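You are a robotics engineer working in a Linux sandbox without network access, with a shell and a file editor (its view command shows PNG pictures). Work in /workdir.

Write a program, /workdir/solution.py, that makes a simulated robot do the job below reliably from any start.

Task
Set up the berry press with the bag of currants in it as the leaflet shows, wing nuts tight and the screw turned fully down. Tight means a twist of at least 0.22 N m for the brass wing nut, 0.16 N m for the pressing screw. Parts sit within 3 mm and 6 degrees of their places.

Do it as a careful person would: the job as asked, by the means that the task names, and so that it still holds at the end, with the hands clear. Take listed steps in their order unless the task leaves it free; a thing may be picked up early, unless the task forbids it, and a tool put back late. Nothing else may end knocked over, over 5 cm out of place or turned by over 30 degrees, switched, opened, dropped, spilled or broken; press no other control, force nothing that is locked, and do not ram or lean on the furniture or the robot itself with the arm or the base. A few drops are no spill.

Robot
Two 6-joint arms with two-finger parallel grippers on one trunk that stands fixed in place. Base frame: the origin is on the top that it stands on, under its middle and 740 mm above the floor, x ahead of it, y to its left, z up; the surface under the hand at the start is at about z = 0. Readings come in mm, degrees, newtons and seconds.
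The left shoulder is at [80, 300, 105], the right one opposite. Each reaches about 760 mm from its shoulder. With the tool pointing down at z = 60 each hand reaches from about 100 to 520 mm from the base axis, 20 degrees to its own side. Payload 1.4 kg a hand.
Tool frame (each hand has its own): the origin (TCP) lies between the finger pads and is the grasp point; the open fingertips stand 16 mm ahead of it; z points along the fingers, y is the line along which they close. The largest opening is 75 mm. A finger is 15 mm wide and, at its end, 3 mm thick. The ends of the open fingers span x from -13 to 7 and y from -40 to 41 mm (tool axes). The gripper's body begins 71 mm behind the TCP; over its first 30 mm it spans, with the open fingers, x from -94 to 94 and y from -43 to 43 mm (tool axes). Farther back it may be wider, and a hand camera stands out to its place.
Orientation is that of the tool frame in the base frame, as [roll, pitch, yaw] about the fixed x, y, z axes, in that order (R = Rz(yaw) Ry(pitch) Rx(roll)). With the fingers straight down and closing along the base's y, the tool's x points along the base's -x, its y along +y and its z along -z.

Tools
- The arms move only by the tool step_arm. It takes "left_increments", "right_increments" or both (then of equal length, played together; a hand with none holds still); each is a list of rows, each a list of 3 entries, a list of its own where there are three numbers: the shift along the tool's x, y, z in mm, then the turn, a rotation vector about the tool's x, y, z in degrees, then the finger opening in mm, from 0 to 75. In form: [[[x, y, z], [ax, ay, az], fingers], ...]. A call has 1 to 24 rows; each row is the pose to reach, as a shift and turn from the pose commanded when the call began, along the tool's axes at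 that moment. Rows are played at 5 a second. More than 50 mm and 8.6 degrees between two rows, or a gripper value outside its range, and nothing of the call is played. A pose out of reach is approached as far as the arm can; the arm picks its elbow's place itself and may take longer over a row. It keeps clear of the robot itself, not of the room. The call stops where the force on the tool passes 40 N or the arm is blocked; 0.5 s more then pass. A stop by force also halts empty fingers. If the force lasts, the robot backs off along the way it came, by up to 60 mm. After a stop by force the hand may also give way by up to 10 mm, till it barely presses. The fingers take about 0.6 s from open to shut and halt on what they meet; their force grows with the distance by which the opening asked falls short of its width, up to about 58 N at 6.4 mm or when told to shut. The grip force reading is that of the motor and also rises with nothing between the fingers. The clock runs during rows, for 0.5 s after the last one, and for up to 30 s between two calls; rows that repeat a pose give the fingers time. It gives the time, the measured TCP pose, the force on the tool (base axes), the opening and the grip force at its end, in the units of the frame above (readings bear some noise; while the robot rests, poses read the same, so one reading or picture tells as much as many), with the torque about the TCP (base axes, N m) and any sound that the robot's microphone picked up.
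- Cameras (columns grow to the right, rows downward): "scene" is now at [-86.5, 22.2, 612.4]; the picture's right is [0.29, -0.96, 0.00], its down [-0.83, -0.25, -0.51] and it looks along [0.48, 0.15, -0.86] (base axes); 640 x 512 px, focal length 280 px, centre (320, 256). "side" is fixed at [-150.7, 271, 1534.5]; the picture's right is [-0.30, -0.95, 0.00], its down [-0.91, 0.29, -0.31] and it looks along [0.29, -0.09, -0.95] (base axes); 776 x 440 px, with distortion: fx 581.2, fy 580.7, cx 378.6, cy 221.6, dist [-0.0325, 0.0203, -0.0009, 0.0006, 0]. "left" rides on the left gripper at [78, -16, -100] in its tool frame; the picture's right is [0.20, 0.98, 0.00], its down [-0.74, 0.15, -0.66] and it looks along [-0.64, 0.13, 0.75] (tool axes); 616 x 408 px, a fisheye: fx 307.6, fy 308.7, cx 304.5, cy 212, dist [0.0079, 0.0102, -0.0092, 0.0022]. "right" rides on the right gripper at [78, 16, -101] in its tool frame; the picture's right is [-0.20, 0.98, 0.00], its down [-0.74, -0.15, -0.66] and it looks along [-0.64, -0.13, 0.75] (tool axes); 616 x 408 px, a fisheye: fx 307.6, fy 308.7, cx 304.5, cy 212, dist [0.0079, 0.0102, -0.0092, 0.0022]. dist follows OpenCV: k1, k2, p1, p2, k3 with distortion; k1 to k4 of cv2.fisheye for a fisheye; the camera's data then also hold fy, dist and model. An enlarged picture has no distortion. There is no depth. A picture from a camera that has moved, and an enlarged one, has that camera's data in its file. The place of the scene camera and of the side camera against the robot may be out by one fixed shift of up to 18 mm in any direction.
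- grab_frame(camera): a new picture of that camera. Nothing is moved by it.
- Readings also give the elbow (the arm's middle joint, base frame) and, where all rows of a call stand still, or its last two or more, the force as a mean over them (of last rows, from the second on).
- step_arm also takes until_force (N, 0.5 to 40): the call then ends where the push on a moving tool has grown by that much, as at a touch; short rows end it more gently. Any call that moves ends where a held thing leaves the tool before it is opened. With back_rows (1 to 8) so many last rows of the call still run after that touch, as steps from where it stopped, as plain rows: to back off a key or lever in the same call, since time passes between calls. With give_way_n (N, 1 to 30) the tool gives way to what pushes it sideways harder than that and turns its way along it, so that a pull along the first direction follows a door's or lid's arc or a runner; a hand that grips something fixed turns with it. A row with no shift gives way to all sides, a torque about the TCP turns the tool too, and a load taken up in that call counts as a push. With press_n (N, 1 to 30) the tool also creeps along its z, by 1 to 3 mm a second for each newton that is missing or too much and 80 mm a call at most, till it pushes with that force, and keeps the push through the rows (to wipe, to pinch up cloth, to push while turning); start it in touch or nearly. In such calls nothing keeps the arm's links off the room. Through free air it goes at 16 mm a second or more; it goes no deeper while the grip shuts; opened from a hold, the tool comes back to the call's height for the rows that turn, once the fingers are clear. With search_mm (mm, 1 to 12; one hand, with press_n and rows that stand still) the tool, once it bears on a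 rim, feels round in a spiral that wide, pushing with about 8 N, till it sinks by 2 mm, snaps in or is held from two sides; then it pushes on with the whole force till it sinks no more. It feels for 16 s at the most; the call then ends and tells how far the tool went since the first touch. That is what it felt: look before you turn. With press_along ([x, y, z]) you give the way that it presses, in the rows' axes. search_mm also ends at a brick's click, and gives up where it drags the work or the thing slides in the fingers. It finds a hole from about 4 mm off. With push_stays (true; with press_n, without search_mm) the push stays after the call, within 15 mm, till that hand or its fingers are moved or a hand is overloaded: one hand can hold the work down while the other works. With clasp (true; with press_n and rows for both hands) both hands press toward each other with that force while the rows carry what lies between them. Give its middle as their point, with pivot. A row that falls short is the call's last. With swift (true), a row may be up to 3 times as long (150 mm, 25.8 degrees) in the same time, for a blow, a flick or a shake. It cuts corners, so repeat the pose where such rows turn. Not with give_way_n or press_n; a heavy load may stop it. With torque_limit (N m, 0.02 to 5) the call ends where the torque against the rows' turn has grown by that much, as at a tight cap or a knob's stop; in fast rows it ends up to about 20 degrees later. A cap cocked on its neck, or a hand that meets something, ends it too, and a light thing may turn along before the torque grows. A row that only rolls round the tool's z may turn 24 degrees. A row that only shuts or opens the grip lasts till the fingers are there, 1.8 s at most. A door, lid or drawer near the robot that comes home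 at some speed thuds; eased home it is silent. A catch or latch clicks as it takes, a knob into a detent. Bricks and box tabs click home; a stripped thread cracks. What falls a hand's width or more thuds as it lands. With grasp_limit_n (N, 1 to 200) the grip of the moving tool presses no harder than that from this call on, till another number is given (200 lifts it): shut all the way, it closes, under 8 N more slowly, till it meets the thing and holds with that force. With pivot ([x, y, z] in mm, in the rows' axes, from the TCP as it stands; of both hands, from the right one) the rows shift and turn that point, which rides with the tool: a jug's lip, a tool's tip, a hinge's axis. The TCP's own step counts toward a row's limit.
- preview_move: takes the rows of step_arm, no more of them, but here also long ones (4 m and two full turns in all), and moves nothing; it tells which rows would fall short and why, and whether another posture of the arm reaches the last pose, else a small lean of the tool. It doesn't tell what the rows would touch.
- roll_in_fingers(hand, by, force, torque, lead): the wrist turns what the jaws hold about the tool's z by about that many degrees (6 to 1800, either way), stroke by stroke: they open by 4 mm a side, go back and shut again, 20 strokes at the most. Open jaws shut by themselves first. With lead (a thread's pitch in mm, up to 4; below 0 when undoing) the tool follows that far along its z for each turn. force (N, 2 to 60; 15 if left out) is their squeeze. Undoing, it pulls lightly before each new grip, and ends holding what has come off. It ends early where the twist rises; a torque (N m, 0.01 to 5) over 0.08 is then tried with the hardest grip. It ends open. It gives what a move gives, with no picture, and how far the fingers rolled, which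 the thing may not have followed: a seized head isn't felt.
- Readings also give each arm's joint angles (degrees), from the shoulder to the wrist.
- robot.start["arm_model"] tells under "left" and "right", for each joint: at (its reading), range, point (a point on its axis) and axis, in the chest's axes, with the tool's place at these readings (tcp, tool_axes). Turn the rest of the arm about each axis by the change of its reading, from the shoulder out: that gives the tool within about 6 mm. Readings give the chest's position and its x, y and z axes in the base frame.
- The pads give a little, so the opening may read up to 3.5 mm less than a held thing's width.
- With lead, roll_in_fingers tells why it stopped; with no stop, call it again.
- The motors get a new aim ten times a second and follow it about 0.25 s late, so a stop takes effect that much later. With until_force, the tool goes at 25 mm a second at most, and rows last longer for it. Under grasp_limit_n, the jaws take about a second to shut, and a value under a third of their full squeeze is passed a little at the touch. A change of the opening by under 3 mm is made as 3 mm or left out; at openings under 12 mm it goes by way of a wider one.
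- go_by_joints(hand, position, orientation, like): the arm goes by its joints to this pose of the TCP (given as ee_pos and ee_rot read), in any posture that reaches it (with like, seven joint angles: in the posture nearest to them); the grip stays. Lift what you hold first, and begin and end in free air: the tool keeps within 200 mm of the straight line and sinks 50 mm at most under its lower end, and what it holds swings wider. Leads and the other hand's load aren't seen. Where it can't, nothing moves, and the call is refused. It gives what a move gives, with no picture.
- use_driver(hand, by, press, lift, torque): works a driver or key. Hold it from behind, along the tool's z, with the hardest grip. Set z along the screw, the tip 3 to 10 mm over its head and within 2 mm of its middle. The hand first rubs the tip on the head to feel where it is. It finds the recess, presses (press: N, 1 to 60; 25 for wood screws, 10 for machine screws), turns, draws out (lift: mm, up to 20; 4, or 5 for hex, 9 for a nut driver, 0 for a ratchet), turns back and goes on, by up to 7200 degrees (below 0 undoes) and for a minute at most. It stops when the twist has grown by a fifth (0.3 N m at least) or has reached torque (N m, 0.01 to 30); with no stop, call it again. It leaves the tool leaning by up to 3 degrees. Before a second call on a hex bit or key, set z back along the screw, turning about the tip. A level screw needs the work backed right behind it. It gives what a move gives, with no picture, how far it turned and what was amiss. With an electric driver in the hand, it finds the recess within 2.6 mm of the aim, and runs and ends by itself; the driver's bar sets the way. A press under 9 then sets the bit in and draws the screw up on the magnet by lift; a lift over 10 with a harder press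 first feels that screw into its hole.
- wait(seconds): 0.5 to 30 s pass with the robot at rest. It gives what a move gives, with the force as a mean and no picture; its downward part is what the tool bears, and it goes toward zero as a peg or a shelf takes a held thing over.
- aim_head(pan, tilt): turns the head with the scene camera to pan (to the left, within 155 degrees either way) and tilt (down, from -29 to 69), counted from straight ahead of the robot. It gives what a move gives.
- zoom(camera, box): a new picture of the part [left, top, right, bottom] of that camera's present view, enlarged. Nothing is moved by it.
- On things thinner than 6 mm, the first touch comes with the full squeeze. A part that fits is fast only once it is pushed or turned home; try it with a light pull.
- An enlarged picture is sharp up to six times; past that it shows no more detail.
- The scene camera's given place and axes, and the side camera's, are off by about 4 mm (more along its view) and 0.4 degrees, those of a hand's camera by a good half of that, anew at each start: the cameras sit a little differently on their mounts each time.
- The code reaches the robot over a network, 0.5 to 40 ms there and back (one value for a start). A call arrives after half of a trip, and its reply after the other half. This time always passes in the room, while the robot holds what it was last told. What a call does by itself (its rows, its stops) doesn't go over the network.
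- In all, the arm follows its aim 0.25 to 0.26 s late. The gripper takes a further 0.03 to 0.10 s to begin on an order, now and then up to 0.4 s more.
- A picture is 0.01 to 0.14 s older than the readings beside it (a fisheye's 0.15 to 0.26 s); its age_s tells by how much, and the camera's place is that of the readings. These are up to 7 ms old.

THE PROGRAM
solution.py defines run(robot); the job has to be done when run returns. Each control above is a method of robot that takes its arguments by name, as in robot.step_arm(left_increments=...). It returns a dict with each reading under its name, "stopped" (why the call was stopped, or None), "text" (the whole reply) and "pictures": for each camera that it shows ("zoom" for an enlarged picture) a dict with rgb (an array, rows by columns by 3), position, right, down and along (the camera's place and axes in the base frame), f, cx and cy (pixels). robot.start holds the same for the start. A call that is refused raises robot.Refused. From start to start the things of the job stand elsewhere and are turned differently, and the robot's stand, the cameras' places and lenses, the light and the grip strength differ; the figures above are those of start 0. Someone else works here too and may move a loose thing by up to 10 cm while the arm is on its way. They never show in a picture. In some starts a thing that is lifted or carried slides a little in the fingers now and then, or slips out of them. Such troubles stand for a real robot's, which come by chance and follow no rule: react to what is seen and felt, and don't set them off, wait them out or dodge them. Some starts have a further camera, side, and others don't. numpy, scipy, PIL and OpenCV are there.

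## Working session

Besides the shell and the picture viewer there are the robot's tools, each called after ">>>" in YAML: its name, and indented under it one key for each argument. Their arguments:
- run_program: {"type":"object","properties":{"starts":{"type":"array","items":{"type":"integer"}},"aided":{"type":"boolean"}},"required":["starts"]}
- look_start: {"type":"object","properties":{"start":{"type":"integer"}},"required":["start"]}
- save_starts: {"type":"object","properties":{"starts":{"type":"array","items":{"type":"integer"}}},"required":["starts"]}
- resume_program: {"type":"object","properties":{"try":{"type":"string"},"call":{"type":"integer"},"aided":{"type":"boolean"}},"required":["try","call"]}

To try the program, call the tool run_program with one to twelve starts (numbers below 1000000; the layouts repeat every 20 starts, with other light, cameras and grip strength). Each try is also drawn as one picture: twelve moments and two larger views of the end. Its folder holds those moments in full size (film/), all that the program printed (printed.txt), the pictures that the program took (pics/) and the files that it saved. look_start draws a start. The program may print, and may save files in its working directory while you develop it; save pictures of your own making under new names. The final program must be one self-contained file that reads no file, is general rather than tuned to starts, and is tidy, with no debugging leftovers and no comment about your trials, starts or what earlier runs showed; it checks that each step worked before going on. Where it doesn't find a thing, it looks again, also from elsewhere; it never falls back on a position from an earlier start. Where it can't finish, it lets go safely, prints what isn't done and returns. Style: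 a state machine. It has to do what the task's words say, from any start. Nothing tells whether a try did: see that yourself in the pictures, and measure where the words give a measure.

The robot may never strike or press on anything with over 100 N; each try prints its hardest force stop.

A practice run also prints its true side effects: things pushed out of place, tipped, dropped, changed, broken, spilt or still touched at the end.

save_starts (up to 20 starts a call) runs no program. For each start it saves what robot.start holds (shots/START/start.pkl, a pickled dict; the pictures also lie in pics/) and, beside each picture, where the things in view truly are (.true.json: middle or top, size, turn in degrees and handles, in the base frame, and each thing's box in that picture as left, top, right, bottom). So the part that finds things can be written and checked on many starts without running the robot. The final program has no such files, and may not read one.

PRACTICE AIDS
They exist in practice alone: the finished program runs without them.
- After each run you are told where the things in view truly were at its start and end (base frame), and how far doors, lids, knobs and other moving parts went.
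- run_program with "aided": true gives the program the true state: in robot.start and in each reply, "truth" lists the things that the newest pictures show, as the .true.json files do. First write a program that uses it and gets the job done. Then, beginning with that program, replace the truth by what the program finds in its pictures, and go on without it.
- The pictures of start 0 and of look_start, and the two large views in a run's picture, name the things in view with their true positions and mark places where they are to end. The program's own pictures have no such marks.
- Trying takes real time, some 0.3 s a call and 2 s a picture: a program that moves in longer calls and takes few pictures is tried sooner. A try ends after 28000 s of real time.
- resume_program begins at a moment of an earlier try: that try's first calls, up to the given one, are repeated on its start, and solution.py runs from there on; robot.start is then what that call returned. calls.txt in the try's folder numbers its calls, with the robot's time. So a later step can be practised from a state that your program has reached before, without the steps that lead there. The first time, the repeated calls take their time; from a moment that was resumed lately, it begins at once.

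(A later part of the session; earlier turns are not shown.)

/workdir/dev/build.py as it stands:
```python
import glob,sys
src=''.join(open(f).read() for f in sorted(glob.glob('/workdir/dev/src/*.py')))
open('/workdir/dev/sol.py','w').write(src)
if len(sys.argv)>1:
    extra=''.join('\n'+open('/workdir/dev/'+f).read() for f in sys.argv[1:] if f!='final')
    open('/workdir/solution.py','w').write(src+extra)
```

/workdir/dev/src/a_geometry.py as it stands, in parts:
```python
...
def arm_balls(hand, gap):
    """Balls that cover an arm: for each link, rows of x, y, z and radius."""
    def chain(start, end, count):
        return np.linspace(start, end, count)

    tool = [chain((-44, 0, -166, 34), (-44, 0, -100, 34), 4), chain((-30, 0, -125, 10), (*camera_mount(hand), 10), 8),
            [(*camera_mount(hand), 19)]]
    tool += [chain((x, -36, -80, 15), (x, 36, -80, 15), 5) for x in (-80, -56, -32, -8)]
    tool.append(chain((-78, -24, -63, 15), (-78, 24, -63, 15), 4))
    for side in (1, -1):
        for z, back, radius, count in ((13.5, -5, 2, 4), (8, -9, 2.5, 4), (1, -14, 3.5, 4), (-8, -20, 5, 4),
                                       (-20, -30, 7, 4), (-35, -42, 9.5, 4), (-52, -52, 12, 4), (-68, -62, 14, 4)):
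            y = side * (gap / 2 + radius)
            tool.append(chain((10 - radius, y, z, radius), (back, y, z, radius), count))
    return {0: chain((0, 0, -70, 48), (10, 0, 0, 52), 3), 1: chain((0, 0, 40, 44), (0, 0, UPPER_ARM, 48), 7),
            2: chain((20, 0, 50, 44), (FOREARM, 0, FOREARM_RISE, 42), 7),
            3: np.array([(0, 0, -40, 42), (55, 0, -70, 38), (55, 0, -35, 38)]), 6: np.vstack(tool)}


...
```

```bash
cd /workdir/dev && export OMP_NUM_THREADS=1 && sed -i 's/(55, 0, -70, 38), (55, 0, -35, 38)/(55, 0, -70, 48), (55, 0, -35, 46)/' src/a_geometry.py && python3 build.py final && (timeout 550 python3 t5.py all 0 1 2 3 4 5 6 7 8 9 > a0.txt & timeout 550 python3 t5.py all 10 11 12 13 14 15 16 17 18 19 > a1.txt; wait); cat a0.txt a1.txt > after.txt; diff <(sed 's/ [0-9]*$//' before.txt) <(sed 's/ [0-9]*$//' after.txt); grep -c "NO" after.txt before.txt
```

```text
after.txt:0
before.txt:0
```

```bash
cd /workdir/dev && ./cf && python3 build.py final && python3 unused.py; awk 'length>120' ../solution.py | wc -l; wc -l ../solution.py; grep -n "open(\|pickle\|json\|debug\|trial\|start [0-9]" ../solution.py; python3 -m pyflakes ../solution.py 2>&1 | head; python3 - <<'E'
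import re
t=open('/workdir/solution.py').read()
print([t[:m.start()].count('\n') for m in re.finditer(r'\n\n\n\n',t)])
print([l for l in t.split('\n') if '#' in l and '-----' not in l])
E
cat build.py
```

```text
0
2765 ../solution.py
python3.13: No module named pyflakes
[]
['    # ---- finding things', '    # ---- choosing a move', '    # ---- picking up', '    # ---- putting down', '    # ---- checking', '    # ---- turning the nuts', '    # ---- turning the screw', '    # ---- when something has gone wrong, and at the end']
import glob,sys
src=''.join(open(f).read() for f in sorted(glob.glob('/workdir/dev/src/*.py')))
open('/workdir/dev/sol.py','w').write(src)
if len(sys.argv)>1:
    extra=''.join('\n'+open('/workdir/dev/'+f).read() for f in sys.argv[1:] if f!='final')
    open('/workdir/solution.py','w').write(src+extra)
```

>>> run_program:
  starts: [143,144,145,146,147,148]

```text
start 143: the program ran to its end; ended at 1254 s after 900 calls; force stops 0; side effects: none; picture: runs/065_start143/film.png
truly, at the start (base frame, mm): wooden drain grid middle [427.0, 254.0, 8.0], turned -73.0 degrees; stave basket half middle [264.0, 232.0, 45.0], turned 56.0 degrees; stave basket half middle [321.0, 458.0, 45.0], turned -28.0 degrees; brass-headed pin middle [192.0, -333.0, 47.0], turned -81.0 degrees; brass-headed pin middle [201.0, -388.0, 47.0], turned -81.0 degrees; tied bag of currants middle [499.0, 80.0, 37.0], turned 71.0 degrees; green pressing disc middle [219.0, -129.0, 14.0], turned -80.0 degrees; green yoke middle [434.0, -194.0, 9.0], turned -106.0 degrees; brass wing nut middle [530.0, -205.0, 11.0], turned -25.0 degrees; brass wing nut middle [207.0, 119.0, 11.0], turned -75.0 degrees; pressing screw middle [308.0, -379.0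, 10.0], turned 11.0 degrees; pin holder middle [234.0, -354.0, 20.0], turned -81.0 degrees; berry press leaflet middle [694.0, 48.0, 133.0], turned -86.0 degrees; must basin middle [690.0, 530.0, 43.0], turned -90.0 degrees
truly, at the end (base frame, mm): wooden drain grid middle [350.0, 50.0, 38.0], turned -90.0 degrees; stave basket half middle [351.0, 23.0, 81.0], turned 90.0 degrees; stave basket half middle [350.0, 75.0, 81.0], turned -90.0 degrees; brass-headed pin middle [422.0, 50.0, 94.0], turned -72.0 degrees; brass-headed pin middle [279.0, 50.0, 94.0], turned 30.0 degrees; tied bag of currants middle [351.0, 49.0, 83.0], turned 74.0 degrees; green pressing disc middle [350.0, 50.0, 112.0], turned -51.0 degrees; green yoke middle [350.0, 51.0, 153.0], turned -90.0 degrees; brass wing nut middle [350.0, -50.0, 169.0], turned 34.0 degrees; brass wing nut middle [350.0, 150.0, 169.0], turned -35.0 degrees; pressing screw middle [350.0, 51.0, 170.0], turned 114.0 degrees
The press is set up.

start 144: the program ran to its end; ended at 1115 s after 771 calls; force stops 0; side effects: none; picture: runs/065_start144/film.png
truly, at the start (base frame, mm): wooden drain grid middle [487.0, 546.0, 8.0], turned 178.0 degrees; stave basket half middle [221.0, 305.0, 45.0], turned 9.0 degrees; stave basket half middle [365.0, 442.0, 45.0], turned 2.0 degrees; brass-headed pin middle [371.0, -158.0, 47.0], turned -111.0 degrees; brass-headed pin middle [351.0, -210.0, 47.0], turned -111.0 degrees; tied bag of currants middle [511.0, 346.0, 37.0], turned 52.0 degrees; green pressing disc middle [130.0, 93.0, 14.0], turned -10.0 degrees; green yoke middle [537.0, -138.0, 9.0], turned 97.0 degrees; brass wing nut middle [474.0, 124.0, 11.0], turned 55.0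 degrees; brass wing nut middle [504.0, 198.0, 11.0], turned -128.0 degrees; pressing screw middle [275.0, -49.0, 10.0], turned -175.0 degrees; pin holder middle [396.0, -197.0, 20.0], turned -111.0 degrees; berry press leaflet middle [699.0, 200.0, 133.0], turned -90.0 degrees
truly, at the end (base frame, mm): wooden drain grid middle [350.0, 201.0, 38.0], turned 90.0 degrees; stave basket half middle [350.0, 226.0, 81.0], turned -90.0 degrees; stave basket half middle [350.0, 174.0, 81.0], turned 90.0 degrees; brass-headed pin middle [279.0, 200.0, 94.0], turned -75.0 degrees; brass-headed pin middle [423.0, 200.0, 94.0], turned -49.0 degrees; tied bag of currants middle [350.0, 200.0, 83.0], turned 53.0 degrees; green pressing disc middle [350.0, 200.0, 112.0], turned 36.0 degrees; green yoke middle [350.0, 199.0, 153.0], turned 90.0 degrees; brass wing nut middle [350.0, 100.0, 169.0], turned -54.0 degrees; brass wing nut middle [350.0, 300.0, 169.0], turned 174.0 degrees; pressing screw middle [350.0, 199.0, 170.0], turned 131.0 degrees
left half: the left arm was stopped: stopped in row 6 (left hand): the held thing left the tool; the commanded pose is now the measured one
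The press is set up.

start 145: the program ran to its end; ended at 1101 s after 762 calls; force stops 0; side effects: none; picture: runs/065_start145/film.png
truly, at the start (base frame, mm): wooden drain grid middle [469.0, 412.0, 8.0], turned -70.0 degrees; stave basket half middle [261.0, 145.0, 45.0], turned -51.0 degrees; stave basket half middle [307.0, 370.0, 45.0], turned -1.0 degrees; brass-headed pin middle [213.0, -395.0, 47.0], turned -94.0 degrees; brass-headed pin middle [209.0, -451.0, 47.0], turned -94.0 degrees; tied bag of currants middle [512.0, 154.0, 37.0], turned -143.0 degrees; green pressing disc middle [134.0, -91.0, 14.0], turned -65.0 degrees; green yoke middle [494.0, -265.0, 9.0], turned 95.0 degrees; brass wing nut middle [486.0, -102.0, 11.0], turned -30.0 degrees; brass wing nut middle [303.0, -555.0, 11.0], turned -66.0 degrees; pressing screw middle [371.0, -282.0, 10.0], turned -28.0 degrees; pin holder middle [249.0, -426.0, 20.0], turned -94.0 degrees; must basin middle [690.0, 430.0, 43.0], turned -90.0 degrees; berry press leaflet middle [707.0, -33.0, 133.0], turned -89.0 degrees
truly, at the end (base frame, mm): wooden drain grid middle [350.0, -49.0, 38.0], turned -90.0 degrees; stave basket half middle [350.0, -24.0, 81.0], turned -90.0 degrees; stave basket half middle [350.0, -76.0, 81.0], turned 90.0 degrees; brass-headed pin middle [422.0, -50.0, 94.0], turned -15.0 degrees; brass-headed pin middle [278.0, -50.0, 94.0], turned 14.0 degrees; tied bag of currants middle [350.0, -50.0, 83.0], turned -171.0 degrees; green pressing disc middle [350.0, -50.0, 112.0], turned -86.0 degrees; green yoke middle [350.0, -50.0, 153.0], turned 90.0 degrees; brass wing nut middle [350.0, -150.0, 169.0], turned 48.0 degrees; brass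 wing nut middle [350.0, 50.0, 169.0], turned 68.0 degrees; pressing screw middle [350.0, -50.0, 170.0], turned 71.0 degrees
The press is set up.

start 146: the program ran to its end; ended at 1168 s after 832 calls; force stops 0; side effects: none; picture: runs/065_start146/film.png
truly, at the start (base frame, mm): wooden drain grid middle [417.0, 479.0, 8.0], turned -50.0 degrees; stave basket half middle [170.0, 334.0, 45.0], turned -11.0 degrees; stave basket half middle [238.0, 521.0, 45.0], turned -115.0 degrees; brass-headed pin middle [182.0, -124.0, 47.0], turned -102.0 degrees; brass-headed pin middle [170.0, -179.0, 47.0], turned -102.0 degrees; tied bag of currants middle [482.0, 284.0, 37.0], turned 34.0 degrees; green pressing disc middle [133.0, 114.0, 14.0], turned 6.0 degrees; green yoke middle [525.0, 45.0, 9.0], turned -70.0 degrees; brass wing nut middle [343.0, -11.0, 11.0], turned 35.0 degrees; brass wing nut middle [277.0, -42.0, 11.0], turned 43.0 degrees; pressing screw middle [416.0, -229.0, 10.0], turned 94.0 degrees; pin holder middle [214.0, -160.0, 20.0], turned -102.0 degrees
truly, at the end (base frame, mm): wooden drain grid middle [350.0, 151.0, 38.0], turned -90.0 degrees; stave basket half middle [351.0, 125.0, 81.0], turned 91.0 degrees; stave basket half middle [350.0, 177.0, 81.0], turned -89.0 degrees; brass-headed pin middle [278.0, 150.0, 94.0], turned -57.0 degrees; brass-headed pin middle [423.0, 151.0, 94.0], turned -44.0 degrees; tied bag of currants middle [350.0, 151.0, 83.0], turned 30.0 degrees; green pressing disc middle [350.0, 150.0, 112.0], turned 22.0 degrees; green yoke middle [350.0, 150.0, 153.0], turned -90.0 degrees; brass wing nut middle [350.0, 50.0, 169.0], turned 15.0 degrees; brass wing nut middle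 [350.0, 250.0, 169.0], turned -21.0 degrees; pressing screw middle [350.0, 150.0, 170.0], turned 118.0 degrees
The press is set up.

start 147: the program ran to its end; ended at 1166 s after 880 calls; force stops 0; side effects: none; picture: runs/065_start147/film.png
truly, at the start (base frame, mm): wooden drain grid middle [501.0, -200.0, 8.0], turned 142.0 degrees; stave basket half middle [180.0, -154.0, 45.0], turned 121.0 degrees; stave basket half middle [262.0, 71.0, 45.0], turned 80.0 degrees; brass-headed pin middle [272.0, -610.0, 47.0], turned -99.0 degrees; brass-headed pin middle [263.0, -666.0, 47.0], turned -99.0 degrees; tied bag of currants middle [484.0, 195.0, 37.0], turned -147.0 degrees; green pressing disc middle [200.0, -389.0, 14.0], turned 31.0 degrees; green yoke middle [497.0, -670.0, 9.0], turned 135.0 degrees; brass wing nut middle [378.0, -465.0, 11.0], turned -103.0 degrees; brass wing nut middle [550.0, -373.0, 11.0], turned -142.0 degrees; pressing screw middle [96.0, -614.0, 10.0], turned -101.0 degrees; pin holder middle [305.0, -644.0, 20.0], turned -99.0 degrees; must basin middle [690.0, 230.0, 43.0], turned -90.0 degrees
truly, at the end (base frame, mm): wooden drain grid middle [349.0, -249.0, 38.0], turned -91.0 degrees; stave basket half middle [350.0, -276.0, 81.0], turned 90.0 degrees; stave basket half middle [349.0, -223.0, 81.0], turned -90.0 degrees; brass-headed pin middle [278.0, -251.0, 94.0], turned -54.0 degrees; brass-headed pin middle [422.0, -249.0, 94.0], turned -42.0 degrees; tied bag of currants middle [349.0, -249.0, 83.0], turned 98.0 degrees; green pressing disc middle [350.0, -249.0, 112.0], turned 121.0 degrees; green yoke middle [350.0, -251.0, 153.0], turned -90.0 degrees; brass wing nut middle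 [350.0, -350.0, 169.0], turned -25.0 degrees; brass wing nut middle [350.0, -150.0, 169.0], turned -156.0 degrees; pressing screw middle [350.0, -251.0, 170.0], turned 60.0 degrees
bag: a pose is out of reach
bag: the left arm was stopped: stopped in row 14 (left hand): the held thing left the tool; the commanded pose is now the measured one
The press is set up.

start 148: the program ran to its end; ended at 1129 s after 884 calls; force stops 0; side effects: none; picture: runs/065_start148/film.png
truly, at the start (base frame, mm): wooden drain grid middle [337.0, 670.0, 8.0], turned -154.0 degrees; stave basket half middle [186.0, 283.0, 45.0], turned -21.0 degrees; stave basket half middle [135.0, 536.0, 45.0], turned -110.0 degrees; brass-headed pin middle [288.0, -124.0, 47.0], turned -118.0 degrees; brass-headed pin middle [262.0, -173.0, 47.0], turned -118.0 degrees; tied bag of currants middle [425.0, 478.0, 37.0], turned -101.0 degrees; green pressing disc middle [247.0, 53.0, 14.0], turned 152.0 degrees; green yoke middle [414.0, -119.0, 9.0], turned -89.0 degrees; brass wing nut middle [154.0, -79.0, 11.0], turned 145.0 degrees; brass wing nut middle [441.0, 85.0, 11.0], turned 136.0 degrees; pressing screw middle [548.0, 20.0, 10.0], turned -68.0 degrees; pin holder middle [309.0, -167.0, 20.0], turned -118.0 degrees; berry press leaflet middle [699.0, 250.0, 133.0], turned -90.0 degrees
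truly, at the end (base frame, mm): wooden drain grid middle [349.0, 250.0, 38.0], turned 88.0 degrees; stave basket half middle [350.0, 224.0, 81.0], turned 91.0 degrees; stave basket half middle [350.0, 276.0, 81.0], turned -89.0 degrees; brass-headed pin middle [278.0, 249.0, 94.0], turned -57.0 degrees; brass-headed pin middle [422.0, 250.0, 94.0], turned -59.0 degrees; tied bag of currants middle [350.0, 250.0, 83.0], turned -146.0 degrees; green pressing disc middle [350.0, 251.0, 112.0], turned -178.0 degrees; green yoke middle [350.0, 250.0, 153.0], turned -90.0 degrees; brass wing nut middle [350.0, 150.0, 169.0], turned 171.0 degrees; brass wing nut middle [350.0, 350.0, 169.0], turned 160.0 degrees; pressing screw middle [350.0, 250.0, 170.0], turned 31.0 degrees
The press is set up.
```

View /workdir/runs/065_start147/film.png

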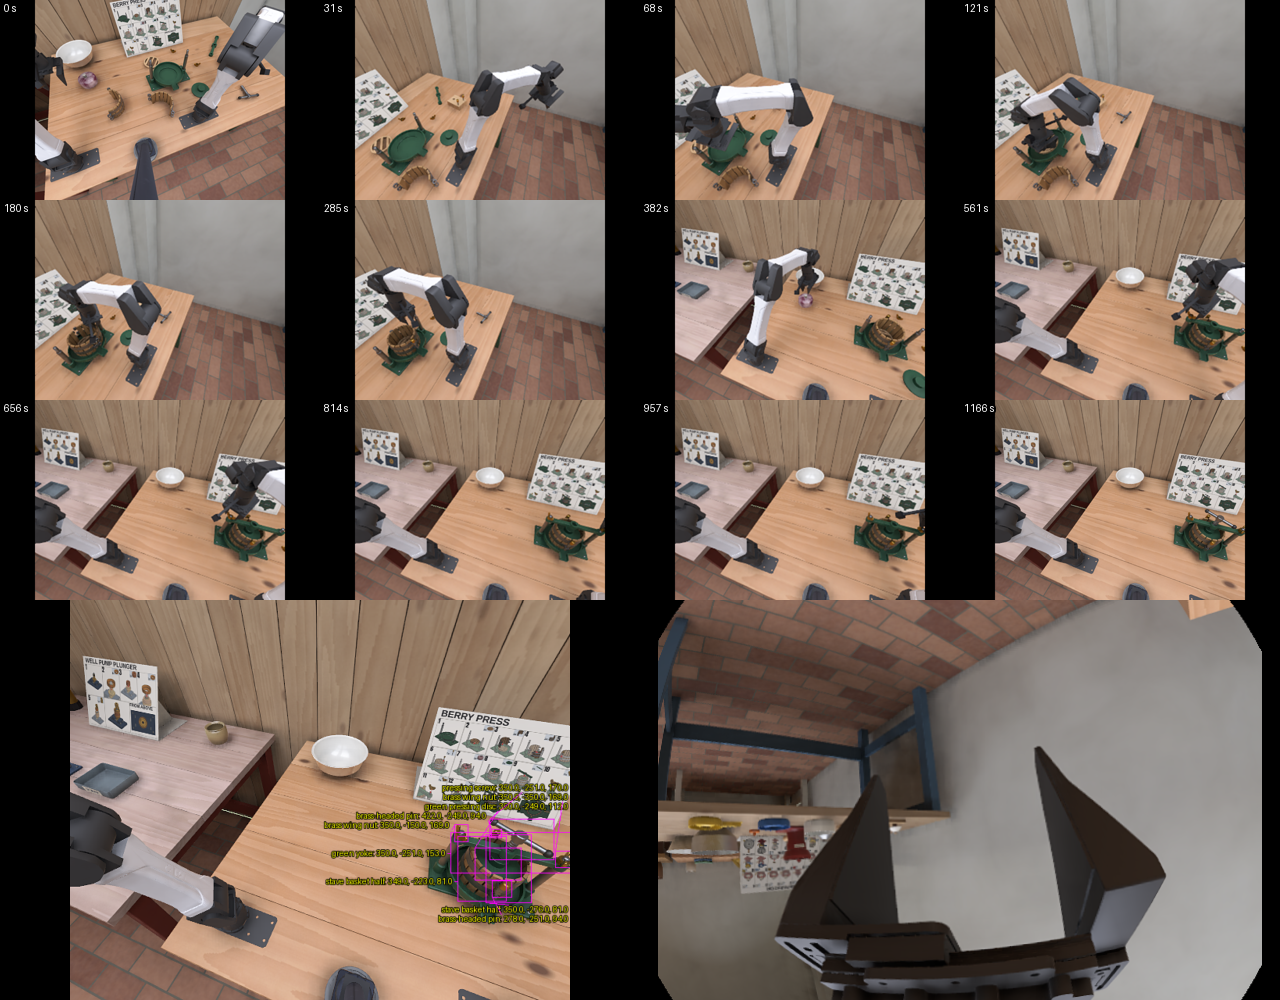

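```bash
cd /workdir/dev; cp -r src src_bak16; cat src/h_places.py
```

```text
# ---------------------------------------------------------------------------------- the leaflet

GRID_SEAT, HALF_SEAT = RECESS_FLOOR + 0.2, TRAY_FLOOR + 1
PIN_SEAT = HALF_SEAT + TOP_LUG - PIN_SHAFT
BAG_SEAT = GRID_SEAT + GRID_HEIGHT
DISC_SEAT = BAG_SEAT + 53
NUT_START, NUT_SEAT, NUT_PITCH = 168.6, POST_SHOULDER + YOKE_EYE, 1.75
SCREW_START, SCREW_SEAT, SCREW_PITCH = 156.3, DISC_SEAT + 27.5, 6


@dataclass(frozen=True)
class Stop:
    """A point on a part's way, given from its seat. It is steered there to a tolerance, or with none, pushed there.

    A push ends at so much force, and aims beyond the stop where the part has to bear firmly on its seat.
    """
    up: float
    tolerance: float = 0
    aside: float = 0
    guided: bool = True
    hop: float = 0
    speed: float = 25
    force: float = 14
    beyond: float = 0

    @property
    def offset(self):
        return shift(0, self.aside, self.up)


@dataclass(frozen=True, eq=False)
class Step:
    """A step of the leaflet: where a part is put, in the press's axes, and the way by which it comes there.

    At guided stops the part lines up with those of the guiding steps, in the given shares of their twist.
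    A threaded part is then turned down by its travel.
    """
    title: str
    seat: np.ndarray
    way: tuple
    guides: tuple = ()
    shares: tuple = (1, 1, 0, 0, 0, 1)
    travel: float = 0

    @property
    def kind(self):
        return self.title.split()[-1]

    @property
    def seats(self):
        """The seat in each of the turns that it allows."""
        return self.seat @ (turn(Z, np.arange(0, 360, 15)) if self.travel else symmetries(KINDS[self.kind]))


BASKET = ("left half", "right half")
PIN_WAY = (Stop(80), Stop(66, 0.8, hop=6), *(Stop(up, speed=10, force=8) for up in (57, 47, 32, 21, 11)),
           Stop(4, 1.2, guided=False))
NUT_WAY = (Stop(23), Stop(11.5, 0.9, hop=6), Stop(1))
STEPS = (
    Step("grid", shift(z=GRID_SEAT), (Stop(36), Stop(9.5, 1, hop=6), Stop(0.5))),
    Step("left half", shift(z=HALF_SEAT) @ turn(Z, 90), (Stop(32, 0, 7), Stop(13, 2.5, 3), Stop(0.8, 1)),
         ("grid",), (0.6, 0, 0, 0, 0, 0)),
    Step("right half", shift(z=HALF_SEAT) @ turn(Z, -90),
         (Stop(74, 0, -14), Stop(62, 2, -19.5), Stop(30, 2.5, -19.5), Stop(3, 2.5, -19), Stop(0.5, 1.3, -18),
          Stop(0.5, 1.1, -0.3)), ("left half",), (0.8, 0.5, 1, 0, 0, 0.6)),
    Step("front pin", shift(-LUG_SPACING, 0, PIN_SEAT), PIN_WAY, BASKET),
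    Step("back pin", shift(LUG_SPACING, 0, PIN_SEAT), PIN_WAY, BASKET),
    Step("bag", shift(z=BAG_SEAT), (Stop(100), Stop(86, 2.5), Stop(40), Stop(8), Stop(2, 0.8))),
    Step("disc", shift(z=DISC_SEAT), (Stop(48), Stop(32, 0.9, hop=6), Stop(22), Stop(1, guided=False)), BASKET),
    Step("yoke", shift(z=POST_SHOULDER), (Stop(48), Stop(36, 0.8, hop=6), Stop(25), Stop(0.5))),
    Step("left nut", shift(0, POST_SPACING, NUT_START), NUT_WAY, travel=NUT_START - NUT_SEAT),
    Step("right nut", shift(0, -POST_SPACING, NUT_START), NUT_WAY, travel=NUT_START - NUT_SEAT),
    Step("screw", shift(z=SCREW_START), (Stop(22), Stop(10, 1.2, hop=6), Stop(0, beyond=2.5)), ("yoke",),
         travel=SCREW_START - SCREW_SEAT),
)
```

>>> run_program:
  starts: [149,150,151,152,153,154]

```text
start 149: the program ran to its end; ended at 1157 s after 833 calls; force stops 0; side effects: none; picture: runs/066_start149/film.png
truly, at the start (base frame, mm): wooden drain grid middle [504.0, 431.0, 8.0], turned 3.0 degrees; stave basket half middle [117.0, 155.0, 45.0], turned 127.0 degrees; stave basket half middle [344.0, 494.0, 45.0], turned -95.0 degrees; brass-headed pin middle [201.0, -332.0, 47.0], turned -80.0 degrees; brass-headed pin middle [211.0, -387.0, 47.0], turned -80.0 degrees; tied bag of currants middle [387.0, 303.0, 37.0], turned 179.0 degrees; green pressing disc middle [176.0, -42.0, 14.0], turned 81.0 degrees; green yoke middle [406.0, -307.0, 9.0], turned -94.0 degrees; brass wing nut middle [541.0, -163.0, 11.0], turned -135.0 degrees; brass wing nut middle [500.0, 141.0, 11.0], turned -26.0 degrees; pressing screw middle [238.0, -194.0, 10.0], turned -114.0 degrees; pin holder middle [244.0, -352.0, 20.0], turned -80.0 degrees; berry press leaflet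 middle [712.0, 80.0, 133.0], turned -90.0 degrees; must basin middle [690.0, 530.0, 43.0], turned -90.0 degrees
truly, at the end (base frame, mm): wooden drain grid middle [351.0, 50.0, 38.0], turned -90.0 degrees; stave basket half middle [351.0, 23.0, 81.0], turned 90.0 degrees; stave basket half middle [350.0, 75.0, 81.0], turned -90.0 degrees; brass-headed pin middle [423.0, 50.0, 94.0], turned -81.0 degrees; brass-headed pin middle [279.0, 49.0, 94.0], turned 14.0 degrees; tied bag of currants middle [349.0, 51.0, 83.0], turned 127.0 degrees; green pressing disc middle [350.0, 50.0, 112.0], turned 109.0 degrees; green yoke middle [349.0, 50.0, 153.0], turned -90.0 degrees; brass wing nut middle [350.0, -50.0, 169.0], turned -146.0 degrees; brass wing nut middle [350.0, 150.0, 169.0], turned -33.0 degrees; pressing screw middle [349.0, 50.0, 170.0], turned 115.0 degrees
disc: the disc does not go into its place
The press is set up.

start 150: the program ran to its end; ended at 1187 s after 848 calls; force stops 0; side effects: none; picture: runs/066_start150/film.png
truly, at the start (base frame, mm): wooden drain grid middle [342.0, 195.0, 8.0], turned 96.0 degrees; stave basket half middle [165.0, 72.0, 45.0], turned -33.0 degrees; stave basket half middle [260.0, 353.0, 45.0], turned 38.0 degrees; brass-headed pin middle [244.0, -353.0, 47.0], turned -107.0 degrees; brass-headed pin middle [228.0, -407.0, 47.0], turned -107.0 degrees; tied bag of currants middle [522.0, 116.0, 37.0], turned 1.0 degrees; green pressing disc middle [158.0, -104.0, 14.0], turned 32.0 degrees; green yoke middle [487.0, -424.0, 9.0], turned 73.0 degrees; brass wing nut middle [323.0, -516.0, 11.0], turned -129.0 degrees; brass wing nut middle [259.0, -274.0, 11.0], turned -137.0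 degrees; pressing screw middle [300.0, -399.0, 49.0], turned -107.0 degrees; pin holder middle [273.0, -391.0, 20.0], turned -107.0 degrees; must basin middle [690.0, 430.0, 43.0], turned -90.0 degrees; berry press leaflet middle [691.0, -11.0, 133.0], turned -88.0 degrees
truly, at the end (base frame, mm): wooden drain grid middle [350.0, -50.0, 38.0], turned 90.0 degrees; stave basket half middle [351.0, -23.0, 81.0], turned -89.0 degrees; stave basket half middle [350.0, -76.0, 81.0], turned 90.0 degrees; brass-headed pin middle [279.0, -50.0, 94.0], turned -17.0 degrees; brass-headed pin middle [423.0, -50.0, 94.0], turned -31.0 degrees; tied bag of currants middle [349.0, -49.0, 83.0], turned -32.0 degrees; green pressing disc middle [352.0, -49.0, 112.0], turned 35.0 degrees; green yoke middle [349.0, -50.0, 153.0], turned 90.0 degrees; brass wing nut middle [350.0, -150.0, 169.0], turned -161.0 degrees; brass wing nut middle [350.0, 50.0, 169.0], turned -142.0 degrees; pressing screw middle [349.0, -50.0, 170.0], turned -43.0 degrees
The press is set up.

start 151: the program ran to its end; ended at 1158 s after 821 calls; force stops 0; side effects: none; picture: runs/066_start151/film.png
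truly, at the start (base frame, mm): wooden drain grid middle [507.0, 290.0, 8.0], turned -93.0 degrees; stave basket half middle [140.0, 121.0, 45.0], turned -76.0 degrees; stave basket half middle [263.0, 377.0, 45.0], turned 37.0 degrees; brass-headed pin middle [245.0, -342.0, 47.0], turned -97.0 degrees; brass-headed pin middle [239.0, -398.0, 47.0], turned -97.0 degrees; tied bag of currants middle [441.0, 137.0, 37.0], turned -139.0 degrees; green pressing disc middle [297.0, -232.0, 14.0], turned -120.0 degrees; green yoke middle [459.0, -333.0, 9.0], turned -97.0 degrees; brass wing nut middle [139.0, -426.0, 11.0], turned -7.0 degrees; brass wing nut middle [289.0, -468.0, 11.0], turned -131.0 degrees; pressing screw middle [115.0, -90.0, 10.0], turned -92.0 degrees; pin holder middle [280.0, -375.0, 20.0], turned -97.0 degrees; must basin middle [640.0, 480.0, 43.0], turned -90.0 degrees; berry press leaflet middle [637.0, -40.0, 133.0], turned -86.0 degrees
truly, at the end (base frame, mm): wooden drain grid middle [300.0, 0.0, 38.0], turned -89.0 degrees; stave basket half middle [300.0, 27.0, 81.0], turned -90.0 degrees; stave basket half middle [299.0, -26.0, 81.0], turned 90.0 degrees; brass-headed pin middle [372.0, 0.0, 94.0], turned -56.0 degrees; brass-headed pin middle [228.0, 1.0, 94.0], turned -14.0 degrees; tied bag of currants middle [301.0, 0.0, 83.0], turned -163.0 degrees; green pressing disc middle [301.0, 1.0, 112.0], turned -84.0 degrees; green yoke middle [300.0, 1.0, 153.0], turned -90.0 degrees; brass wing nut middle [300.0, -100.0, 169.0], turned 7.0 degrees; brass wing nut middle [300.0, 100.0, 169.0], turned -127.0 degrees; pressing screw middle [300.0, 1.0, 170.0], turned 104.0 degrees
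The press is set up.

start 152: the program ran to its end; ended at 1199 s after 869 calls; force stops 0; side effects: none; picture: runs/066_start152/film.png
truly, at the start (base frame, mm): wooden drain grid middle [452.0, 409.0, 8.0], turned 139.0 degrees; stave basket half middle [118.0, 131.0, 45.0], turned 147.0 degrees; stave basket half middle [226.0, 373.0, 45.0], turned -108.0 degrees; brass-headed pin middle [220.0, -332.0, 47.0], turned -89.0 degrees; brass-headed pin middle [221.0, -388.0, 47.0], turned -89.0 degrees; tied bag of currants middle [510.0, 253.0, 37.0], turned -54.0 degrees; green pressing disc middle [158.0, -132.0, 14.0], turned 51.0 degrees; green yoke middle [464.0, -265.0, 9.0], turned -77.0 degrees; brass wing nut middle [498.0, 128.0, 11.0], turned -34.0 degrees; brass wing nut middle [470.0, -82.0, 11.0], turned -47.0 degrees; pressing screw middle [446.0, -389.0, 10.0], turned -34.0 degrees; pin holder middle [259.0, -359.0, 20.0], turned -89.0 degrees; berry press leaflet middle [717.0, 83.0, 133.0], turned -90.0 degrees; must basin middle [690.0, 530.0, 43.0], turned -90.0 degrees
truly, at the end (base frame, mm): wooden drain grid middle [350.0, 51.0, 38.0], turned 90.0 degrees; stave basket half middle [350.0, 25.0, 81.0], turned 90.0 degrees; stave basket half middle [348.0, 78.0, 81.0], turned -90.0 degrees; brass-headed pin middle [421.0, 52.0, 94.0], turned -1.0 degrees; brass-headed pin middle [277.0, 51.0, 94.0], turned 3.0 degrees; tied bag of currants middle [349.0, 51.0, 83.0], turned -98.0 degrees; green pressing disc middle [350.0, 51.0, 112.0], turned 81.0 degrees; green yoke middle [350.0, 49.0, 153.0], turned -90.0 degrees; brass wing nut middle [350.0, 150.0, 169.0], turned -35.0 degrees; brass wing nut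 middle [350.0, -50.0, 169.0], turned -130.0 degrees; pressing screw middle [350.0, 49.0, 170.0], turned 71.0 degrees
disc: the disc does not go into its place
The press is set up.

start 153: the program ran to its end; ended at 1215 s after 836 calls; force stops 0; side effects: none; picture: runs/066_start153/film.png
truly, at the start (base frame, mm): wooden drain grid middle [295.0, 347.0, 8.0], turned 167.0 degrees; stave basket half middle [314.0, 146.0, 45.0], turned -1.0 degrees; stave basket half middle [153.0, 85.0, 45.0], turned -5.0 degrees; brass-headed pin middle [158.0, -398.0, 47.0], turned -56.0 degrees; brass-headed pin middle [190.0, -445.0, 47.0], turned -56.0 degrees; tied bag of currants middle [439.0, 149.0, 37.0], turned -64.0 degrees; green pressing disc middle [485.0, -26.0, 14.0], turned -152.0 degrees; green yoke middle [534.0, -357.0, 9.0], turned -76.0 degrees; brass wing nut middle [253.0, -187.0, 11.0], turned -157.0 degrees; brass wing nut middle [448.0, -268.0, 11.0], turned 117.0 degrees; pressing screw middle [401.0, -528.0, 10.0], turned -158.0 degrees; pin holder middle [205.0, -400.0, 20.0], turned -56.0 degrees; must basin middle [690.0, 430.0, 43.0], turned -90.0 degrees; berry press leaflet middle [701.0, -14.0, 133.0], turned -93.0 degrees
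truly, at the end (base frame, mm): wooden drain grid middle [349.0, -50.0, 38.0], turned 90.0 degrees; stave basket half middle [350.0, -76.0, 81.0], turned 90.0 degrees; stave basket half middle [350.0, -24.0, 81.0], turned -90.0 degrees; brass-headed pin middle [422.0, -50.0, 94.0], turned 57.0 degrees; brass-headed pin middle [278.0, -50.0, 94.0], turned 51.0 degrees; tied bag of currants middle [350.0, -49.0, 83.0], turned -91.0 degrees; green pressing disc middle [350.0, -50.0, 112.0], turned -167.0 degrees; green yoke middle [350.0, -49.0, 153.0], turned 90.0 degrees; brass wing nut middle [350.0, -150.0, 169.0], turned -129.0 degrees; brass wing nut middle [350.0, 50.0, 169.0], turned -164.0 degrees; pressing screw middle [350.0, -49.0, 170.0], turned 81.0 degrees
grid: the grid has slipped out of the fingers
The press is set up.

start 154: the program ran to its end; ended at 1058 s after 743 calls; force stops 0; side effects: none; picture: runs/066_start154/film.png
truly, at the start (base frame, mm): wooden drain grid middle [481.0, 469.0, 8.0], turned -56.0 degrees; stave basket half middle [235.0, 239.0, 45.0], turned 117.0 degrees; stave basket half middle [238.0, 413.0, 45.0], turned -130.0 degrees; brass-headed pin middle [274.0, -309.0, 47.0], turned -89.0 degrees; brass-headed pin middle [274.0, -365.0, 47.0], turned -89.0 degrees; tied bag of currants middle [480.0, 263.0, 37.0], turned 31.0 degrees; green pressing disc middle [184.0, 77.0, 14.0], turned -171.0 degrees; green yoke middle [453.0, -334.0, 9.0], turned -108.0 degrees; brass wing nut middle [141.0, -144.0, 11.0], turned -168.0 degrees; brass wing nut middle [523.0, -53.0, 11.0], turned -64.0 degrees; pressing screw middle [150.0, -70.0, 10.0], turned 176.0 degrees; pin holder middle [312.0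, -336.0, 20.0], turned -89.0 degrees; must basin middle [690.0, 530.0, 43.0], turned -90.0 degrees; berry press leaflet middle [692.0, -16.0, 133.0], turned -90.0 degrees
truly, at the end (base frame, mm): wooden drain grid middle [350.0, 51.0, 38.0], turned -89.0 degrees; stave basket half middle [351.0, 25.0, 81.0], turned 90.0 degrees; stave basket half middle [351.0, 77.0, 81.0], turned -90.0 degrees; brass-headed pin middle [423.0, 51.0, 94.0], turned -9.0 degrees; brass-headed pin middle [278.0, 51.0, 94.0], turned -31.0 degrees; tied bag of currants middle [350.0, 50.0, 83.0], turned -12.0 degrees; green pressing disc middle [351.0, 51.0, 112.0], turned -155.0 degrees; green yoke middle [350.0, 50.0, 153.0], turned -90.0 degrees; brass wing nut middle [350.0, 150.0, 169.0], turned -66.0 degrees; brass wing nut middle [350.0, -50.0, 169.0], turned -56.0 degrees; pressing screw middle [350.0, 50.0, 170.0], turned 111.0 degrees
The press is set up.
```

```bash
cd /workdir/dev && cp ../solution.py final_v16.py && cat cf && cat x_dev.py | head -150
```

```text
#!/usr/bin/env python3
import json,sys
c=json.load(open('/workdir/dev/cfg.json'))
for k in ('call','state','set','drops','noturn','seed','droprows','redrop','maxtr'): c.pop(k,None)
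c['stop']=99
for a in sys.argv[1:]:
    k,v=a.split('=',1)
    try: c[k]=json.loads(v)
    except ValueError: c[k]=v
json.dump(c,open('/workdir/dev/cfg.json','w'))
# ======================= development hooks
import pickle as _pk, time as _tm, glob as _gl, os as _os, sys as _sys, types as _ty, traceback as _tb, json as _js
np.set_printoptions(precision=1,suppress=True,linewidth=200)
_CFG=_js.load(open('/workdir/dev/cfg.json'))
_LOG=open('log.txt','w',buffering=1); _S={'n':0,'t':0.,'pic':0}
def log(*a): print(f"[{_S['n']} {_S['t']:.0f}]",*a,file=_LOG)
def _f(v): return ' '.join(f'{x:.1f}' for x in v)
class _Proxy:
    def __init__(s,r): s._r=r; s.start=r.start; s.Refused=r.Refused
    def __getattr__(s,k):
        def call(**a):
            if k=='step_arm' and _S.get('drop') is not None:
                key=[x for x in a if x.endswith('increments')][0]; rows=a[key]
                if _S['drop']>=len(rows): _S['drop']-=len(rows)
                else:
                    n=_S.pop('drop'); rows=(rows+[rows[-1]]*3)[:n+3]; rows=[[r[0],r[1],(_S['open'] if i>=n else 0.)] for i,r in enumerate(rows)][:24]
                    s._r.step_arm(**{key:rows}); r=s._r.step_arm(**{key:[[[0,0,0],[0,0,0],_S['open']]]*2+[[[0,0,0],[0,0,0],0.]]*4}); _S['n']+=2; _S['t']=r['time']
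                    r['stopped']='forced: held thing left'; log('  > FORCED DROP @',_f(r[key.split('_')[0]+'_ee_pos']),'gap',r[key.split('_')[0]+'_finger_gap']); return r
            r=getattr(s._r,k)(**a); _S['n']+=1
            _S['t']=r.get('time',_S['t'])
            if r.get('truth'): _S['truth']=r['truth']
            if k not in('grab_frame','zoom','aim_head'):
                h=a.get('hand') or ('left' if 'left_increments' in a else 'right'); rows=a.get(h+'_increments')
                opt=' '.join(f'{x}={np.round(y,2) if not isinstance(y,str) else y}' for x,y in a.items() if not x.endswith('increments'))
                extra=[l for l in r['text'].split('\n') if l and not l.startswith(('left_','right_','time','chest','head','left joints allow','right joints allow'))]
                log('  >',k,h[0],(f'{len(rows)}r {_f(rows[-1][0])} | {_f(rows[-1][1])} g{rows[-1][2]:.0f}' if rows else ''),opt or '','@',_f(r[h+'_ee_pos']),'F',_f(r[h+'_ft_force']),'M',' '.join(f'{x:.2f}' for x in r[h+'_moment']),'gap',r[h+'_finger_gap'],r[h+'_grasp_force'],(r['stopped'] or '')[:130],' / '.join(l for l in extra if not l.startswith(('stopped in','stops so far')))[:300])
            return r
        return call
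def _draw(eyes,pic,name,tag):
    b=eyes.belief; im=pic.rgb.copy()
    if name in b.places:
        T=inv(b.eye(pic))@b.pose(name); f=Fit(pic,kind_of(name).shape,T,np.zeros((6,6)),eyes.cover(pic,[name]))
        for u,v in f.trace(T)[1].round().astype(int): im[v,u]=(0,255,255)
    _os.makedirs('ov',exist_ok=True); cv2.imwrite(f"ov/{_S['n']:04d}_{name.replace(' ','')}_{tag}.jpg",im[:,:,::-1],[1,92])
_m0,_ab0,_id0=Eyes.match,Eyes.absorb,Eyes.identify
def _match(s,p,n):
    r=_m0(s,p,n); _S['m']=r; return r
def _absorb(s,*m): _S['m']=m; return _ab0(s,*m)
def _seer(f0):
    def _measure(s,p,n,*a,**k):
        ok=f0(s,p,n,*a,**k); f,pose=_S['m'][:2]; b=s.belief; par=b.places[n].parent
        c=shift(*kind_of(n).shape.centre)
        log('    see',p.camera[0],n,'OK' if ok else 'NO',f'q{f.quality:.2f} v{f.in_view:.2f} inn {_f(untwist(inv(pose@c)@f.pose@c))}' if f else '',f'| on {par} {_f(b.value(n))}',f"| press {_f(untwist(b.relative(n,'press')))}" if 'press' in b.places and n!='press' and norm(b.relative(n,'press')[:2,3])<125 else f'| at {_f(b.pose(n)[:3,3])}')
        if _CFG.get('draw') and (n not in('press',) or not ok or _CFG['draw']>1): _draw(s,p,n,'ok' if ok else 'no')
        return ok
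    return _measure
def _identify(s,n,v):
    _id0(s,n,v); log('    identify',n,(f"q{_S['m'][0].quality:.2f} " if _S['m'][0] else '')+_f(s.belief.middle(n)) if n in s.belief.places else 'NO')
_sift0,_disc0,_tint0=Eyes.sift,Eyes.discover,Eyes.tints
def _sift(s,n,g):
    r=_sift0(s,n,g)
    if _S.get('disc') and g: log('      sift',' | '.join(f"{x.score:.2f}{'L' if x.leaning else ''} q{x.quality:.2f} t{tilt_of(x.pose):.0f} {' '.join(f'{v:.0f}' for v in apply(x.pose,[kind_of(n).shape.centre])[0])}" for x in sorted(g,key=lambda x:-x.score-x.quality)[:4]))
    return r
def _discover(s,n,p,pt):
    _S['disc']=1; t=_tm.time()
    if _CFG.get('keepd',1):
        _os.makedirs('kp',exist_ok=True)
        q=Picture.__new__(Picture); q.__dict__.update({k:x for k,x in p.__dict__.items() if k not in('image','edges','light','colours')})
        with open(f"kp/d{_S['n']:04d}.pkl",'wb') as f: _P(f).dump((s.belief,dict(s.rig.gap),q,n,pt))
    ok=_disc0(s,n,p,pt); _S['disc']=0; log('    discover',p.camera[0],n,_f(pt),f"FOUND {_f(s.belief.middle(n))} tilt {tilt_of(s.belief.pose(n)):.0f}" if ok else 'NO',f'{_tm.time()-t:.0f}s'); _draw(s,p,n,'disc'); return ok
def _tint(s,p,n,pose=None):
    t=_tint0(s,p,n,pose)
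    if pose is None or not _sys._getframe(2).f_code.co_name=='sift': log("      tint",n,*(f"{x:.2f}" for x in t))
    return t
Eyes.sift,Eyes.discover,Eyes.tints=_sift,_discover,_tint
_ho0=Belief.hand_on
def _hand_on(s,name,parent,*a):
    _ho0(s,name,parent,*a); _S.pop('drop',None); j=_S['job']; dropped=j.__dict__.setdefault('dropped',set())
    k=sum((j.title,i) in dropped for i in range(20))
    if parent in SIDE and j.way is not CORRECTION and k<_CFG.get('redrop',1) and j.move.final and _CFG.get('drops'):
        rg=np.random.default_rng([_S['start'],len(j.done),_CFG.get('seed',0),k]); dropped.add((j.title,k))
        if rg.random()<_CFG['drops'].get(j.kind,0): _S['drop']=int(rg.integers(*_CFG.get('droprows',(3,30)))); _S['open']=float(min(j.move.grasp.width+22,75))
Belief.hand_on=_hand_on
MOST_TROUBLES=_CFG.get('maxtr',MOST_TROUBLES)
if _CFG.get('noturn'):
    def _skip(s): s.done[s.title]=s.name; return s.plan
    Job.prepare_nut=Job.prepare_screw=_skip
Eyes.match,Eyes.absorb,Eyes.identify,Eyes.measure,Eyes.follow=_match,_absorb,_identify,_seer(Eyes.measure),_seer(Eyes.follow)
class _P(_pk.Pickler):
    def persistent_id(s,o):
        if isinstance(o,_Proxy): return 'robot'
        if isinstance(o,type) and globals().get(o.__name__) is o and o.__module__==__name__: return 'c:'+o.__name__
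class _U(_pk.Unpickler):
    def persistent_load(s,i): return s.robot if i=='robot' else globals()[i[2:]]
def _save(job,state):
    _os.makedirs('st',exist_ok=True); rig=job.rig; reply=rig.reply; rig.reply={k:v for k,v in reply.items() if k!='pictures'}
    view=rig.view; v=Picture.__new__(Picture); v.__dict__.update({k:x for k,x in view.__dict__.items() if k not in('image','edges','light','colours')}); v.rgb=None; rig.view=v
    with open(f"st/{_S['n']:04d}_{_S['t']:.2f}_{state}.pkl",'wb') as f: _P(f).dump(job)
    rig.reply,rig.view=reply,view
def _wrap_state(name):
    f0=getattr(Job,name)
    def f(s,*a):
        if not a:
            _S['job']=s
            if name=='release': _S.pop('drop',None)
            if _S.get('saved')!=_S['n'] and _sys._getframe(1).f_code.co_name=='run': _save(s,name); _S['saved']=_S['n']
            m=s.move
            log('==',name,'|',s.step.title if s.step else 'END',s.name,(f'{m.hand} lean {m.grasp.lean} w{m.grasp.width} cost {m.cost:.1f} final {m.final}' if m and name=='approach' else ''),f'wall {_tm.time()-_S["w"]:.0f}')
            if name=='plan' and len(s.done)>=_CFG.get('stop',99): return None
        try: return f0(s,*a)
        except Trouble as e: log('!! Trouble',e); raise
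    f.__name__=name; setattr(Job,name,f)
for _n in _CFG['states']:
    if hasattr(Job,_n): _wrap_state(_n)
_p0=Rig.picture
def _picture(s,c):
    p=_p0(s,c)
    if _CFG.get('keep') and c!='scene':
        _os.makedirs('kp',exist_ok=True)
        with open(f"kp/{_S['n']:04d}.pkl",'wb') as f: _P(f).dump((s.belief,dict(s.gap),p))
    return p
Rig.picture=_picture
def run(robot):
    _S['start']=int(_os.getcwd().split('_start')[-1].split('_')[0]); _S['w']=_tm.time(); r=_Proxy(robot); t=robot.start['time']; _S['t']=t
    try:
        if t<0.5: job=Job(r); job.run()
        else:
            start=_os.getcwd().split('_start')[-1].split('_')[0]; best=None
            for f in sorted(_gl.glob(f'/workdir/runs/*_start{start}/st/*.pkl')+_gl.glob(f'/workdir/runs/*_start{start}_*/st/*.pkl')):
                n,tt,state=_os.path.basename(f)[:-4].split('_',2)
                if abs(float(tt)-t)<0.9 and int(n)==_CFG.get('call',int(n)):
                    u=_U(open(f,'rb')); u.robot=r; j=u.load()
                    d=sum(norm(j.rig.read[h][:3,3]-robot.start[h+'_ee_pos']) for h in SIDE if h+'_ee_pos' in robot.start)+abs(float(tt)-t)
                    if best is None or d<=best[0]: best=(d,f,j,int(n),state)
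            d,f,job,_S['n'],state=best; log('resumed',f,d); state=_CFG.get('state') or state
            job.__dict__.setdefault('attempts',Counter()); job.__dict__.setdefault('held_pose',None); job.belief.__dict__.setdefault('last_seen',{}); job.eyes.__dict__.setdefault('doubtful',set())
            for k,v in _CFG.get('set',{}).items(): job.__dict__.setdefault(k,eval(v))
            job.begin=getattr(job,state) if hasattr(job,state) else _ty.MethodType(globals()[state],job); b=job.begin; del job.begin
            Job.begin=lambda s:b(); job.run()
    except Exception as e: log(_tb.format_exc()); print(repr(e)[:200])
    log('FINAL',{k:_f(untwist(job.belief.relative(v,'press'))) for k,v in job.done.items()})
    print('done',len(job.done),dict(job.troubles),dict(job.corrections),f"sim {_S['t']:.0f} wall {_tm.time()-_S['w']:.0f} calls {_S['n']} rss {__import__('resource').getrusage(0).ru_maxrss>>10}")
```

```bash
cd /workdir/dev && ./cf stop=8 && python3 build.py x_dev.py && cat cfg.json
```

```text
{"draw": 1, "stop": 8, "states": ["survey", "calibrate", "sweep", "plan", "approach", "grasp", "carry", "fit", "release", "hunt", "search", "check", "prepare_nut", "wind", "tighten_nut", "prepare_screw", "stir", "tighten_screw", "leave", "recover", "set_aside", "give_up", "finish", "audit", "shove", "set_down"], "keep": 0}
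```

>>> run_program:
  starts: [149,152]

```text
start 149: the program ran to its end; ended at 459 s after 407 calls; force stops 0; side effects: none; picture: runs/067_start149/film.png
truly, at the start (base frame, mm): wooden drain grid middle [504.0, 431.0, 8.0], turned 3.0 degrees; stave basket half middle [117.0, 155.0, 45.0], turned 127.0 degrees; stave basket half middle [344.0, 494.0, 45.0], turned -95.0 degrees; brass-headed pin middle [201.0, -332.0, 47.0], turned -80.0 degrees; brass-headed pin middle [211.0, -387.0, 47.0], turned -80.0 degrees; tied bag of currants middle [387.0, 303.0, 37.0], turned 179.0 degrees; green pressing disc middle [176.0, -42.0, 14.0], turned 81.0 degrees; green yoke middle [406.0, -307.0, 9.0], turned -94.0 degrees; brass wing nut middle [541.0, -163.0, 11.0], turned -135.0 degrees; brass wing nut middle [500.0, 141.0, 11.0], turned -26.0 degrees; pressing screw middle [238.0, -194.0, 10.0], turned -114.0 degrees; pin holder middle [244.0, -352.0, 20.0], turned -80.0 degrees; berry press leaflet middle [712.0, 80.0, 133.0], turned -90.0 degrees; must basin middle [690.0, 530.0, 43.0], turned -90.0 degrees
truly, at the end (base frame, mm): wooden drain grid middle [350.0, 51.0, 38.0], turned -90.0 degrees; stave basket half middle [350.0, 25.0, 81.0], turned 90.0 degrees; stave basket half middle [350.0, 77.0, 81.0], turned -90.0 degrees; brass-headed pin middle [422.0, 52.0, 94.0], turned -72.0 degrees; brass-headed pin middle [278.0, 52.0, 94.0], turned 12.0 degrees; tied bag of currants middle [349.0, 51.0, 83.0], turned 128.0 degrees; green pressing disc middle [349.0, 51.0, 112.0], turned 111.0 degrees; green yoke middle [351.0, 51.0, 153.0], turned -90.0 degrees; brass wing nut middle [541.0, -163.0, 11.0], turned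 -135.0 degrees; brass wing nut middle [500.0, 141.0, 11.0], turned -26.0 degrees; pressing screw middle [238.0, -194.0, 10.0], turned -114.0 degrees; berry press leaflet middle [712.0, 80.0, 133.0], turned -90.0 degrees
done 8 {} {'left half': 2, 'right half': 1, 'front pin': 1} sim 459 wall 569 calls 407 rss 477

start 152: the program ran to its end; ended at 413 s after 356 calls; force stops 0; side effects: none; picture: runs/067_start152/film.png
truly, at the start (base frame, mm): wooden drain grid middle [452.0, 409.0, 8.0], turned 139.0 degrees; stave basket half middle [118.0, 131.0, 45.0], turned 147.0 degrees; stave basket half middle [226.0, 373.0, 45.0], turned -108.0 degrees; brass-headed pin middle [220.0, -332.0, 47.0], turned -89.0 degrees; brass-headed pin middle [221.0, -388.0, 47.0], turned -89.0 degrees; tied bag of currants middle [510.0, 253.0, 37.0], turned -54.0 degrees; green pressing disc middle [158.0, -132.0, 14.0], turned 51.0 degrees; green yoke middle [464.0, -265.0, 9.0], turned -77.0 degrees; brass wing nut middle [498.0, 128.0, 11.0], turned -34.0 degrees; brass wing nut middle [470.0, -82.0, 11.0], turned -47.0 degrees; pressing screw middle [446.0, -389.0, 10.0], turned -34.0 degrees; pin holder middle [259.0, -359.0, 20.0], turned -89.0 degrees; berry press leaflet middle [717.0, 83.0, 133.0], turned -90.0 degrees; must basin middle [690.0, 530.0, 43.0], turned -90.0 degrees
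truly, at the end (base frame, mm): wooden drain grid middle [351.0, 50.0, 38.0], turned 90.0 degrees; stave basket half middle [350.0, 24.0, 81.0], turned 90.0 degrees; stave basket half middle [350.0, 76.0, 81.0], turned -90.0 degrees; brass-headed pin middle [422.0, 50.0, 94.0], turned -30.0 degrees; brass-headed pin middle [278.0, 50.0, 94.0], turned 2.0 degrees; tied bag of currants middle [349.0, 51.0, 83.0], turned -102.0 degrees; green pressing disc middle [352.0, 50.0, 112.0], turned 83.0 degrees; green yoke middle [350.0, 50.0, 153.0], turned -90.0 degrees; brass wing nut middle [498.0, 128.0, 11.0], turned -34.0 degrees; brass wing nut middle [470.0, -82.0, 11.0], turned -47.0 degrees; pressing screw middle [446.0, -389.0, 10.0], turned -34.0 degrees; berry press leaflet middle [717.0, 83.0, 133.0], turned -90.0 degrees
done 8 {} {'front pin': 2} sim 413 wall 508 calls 356 rss 482
```

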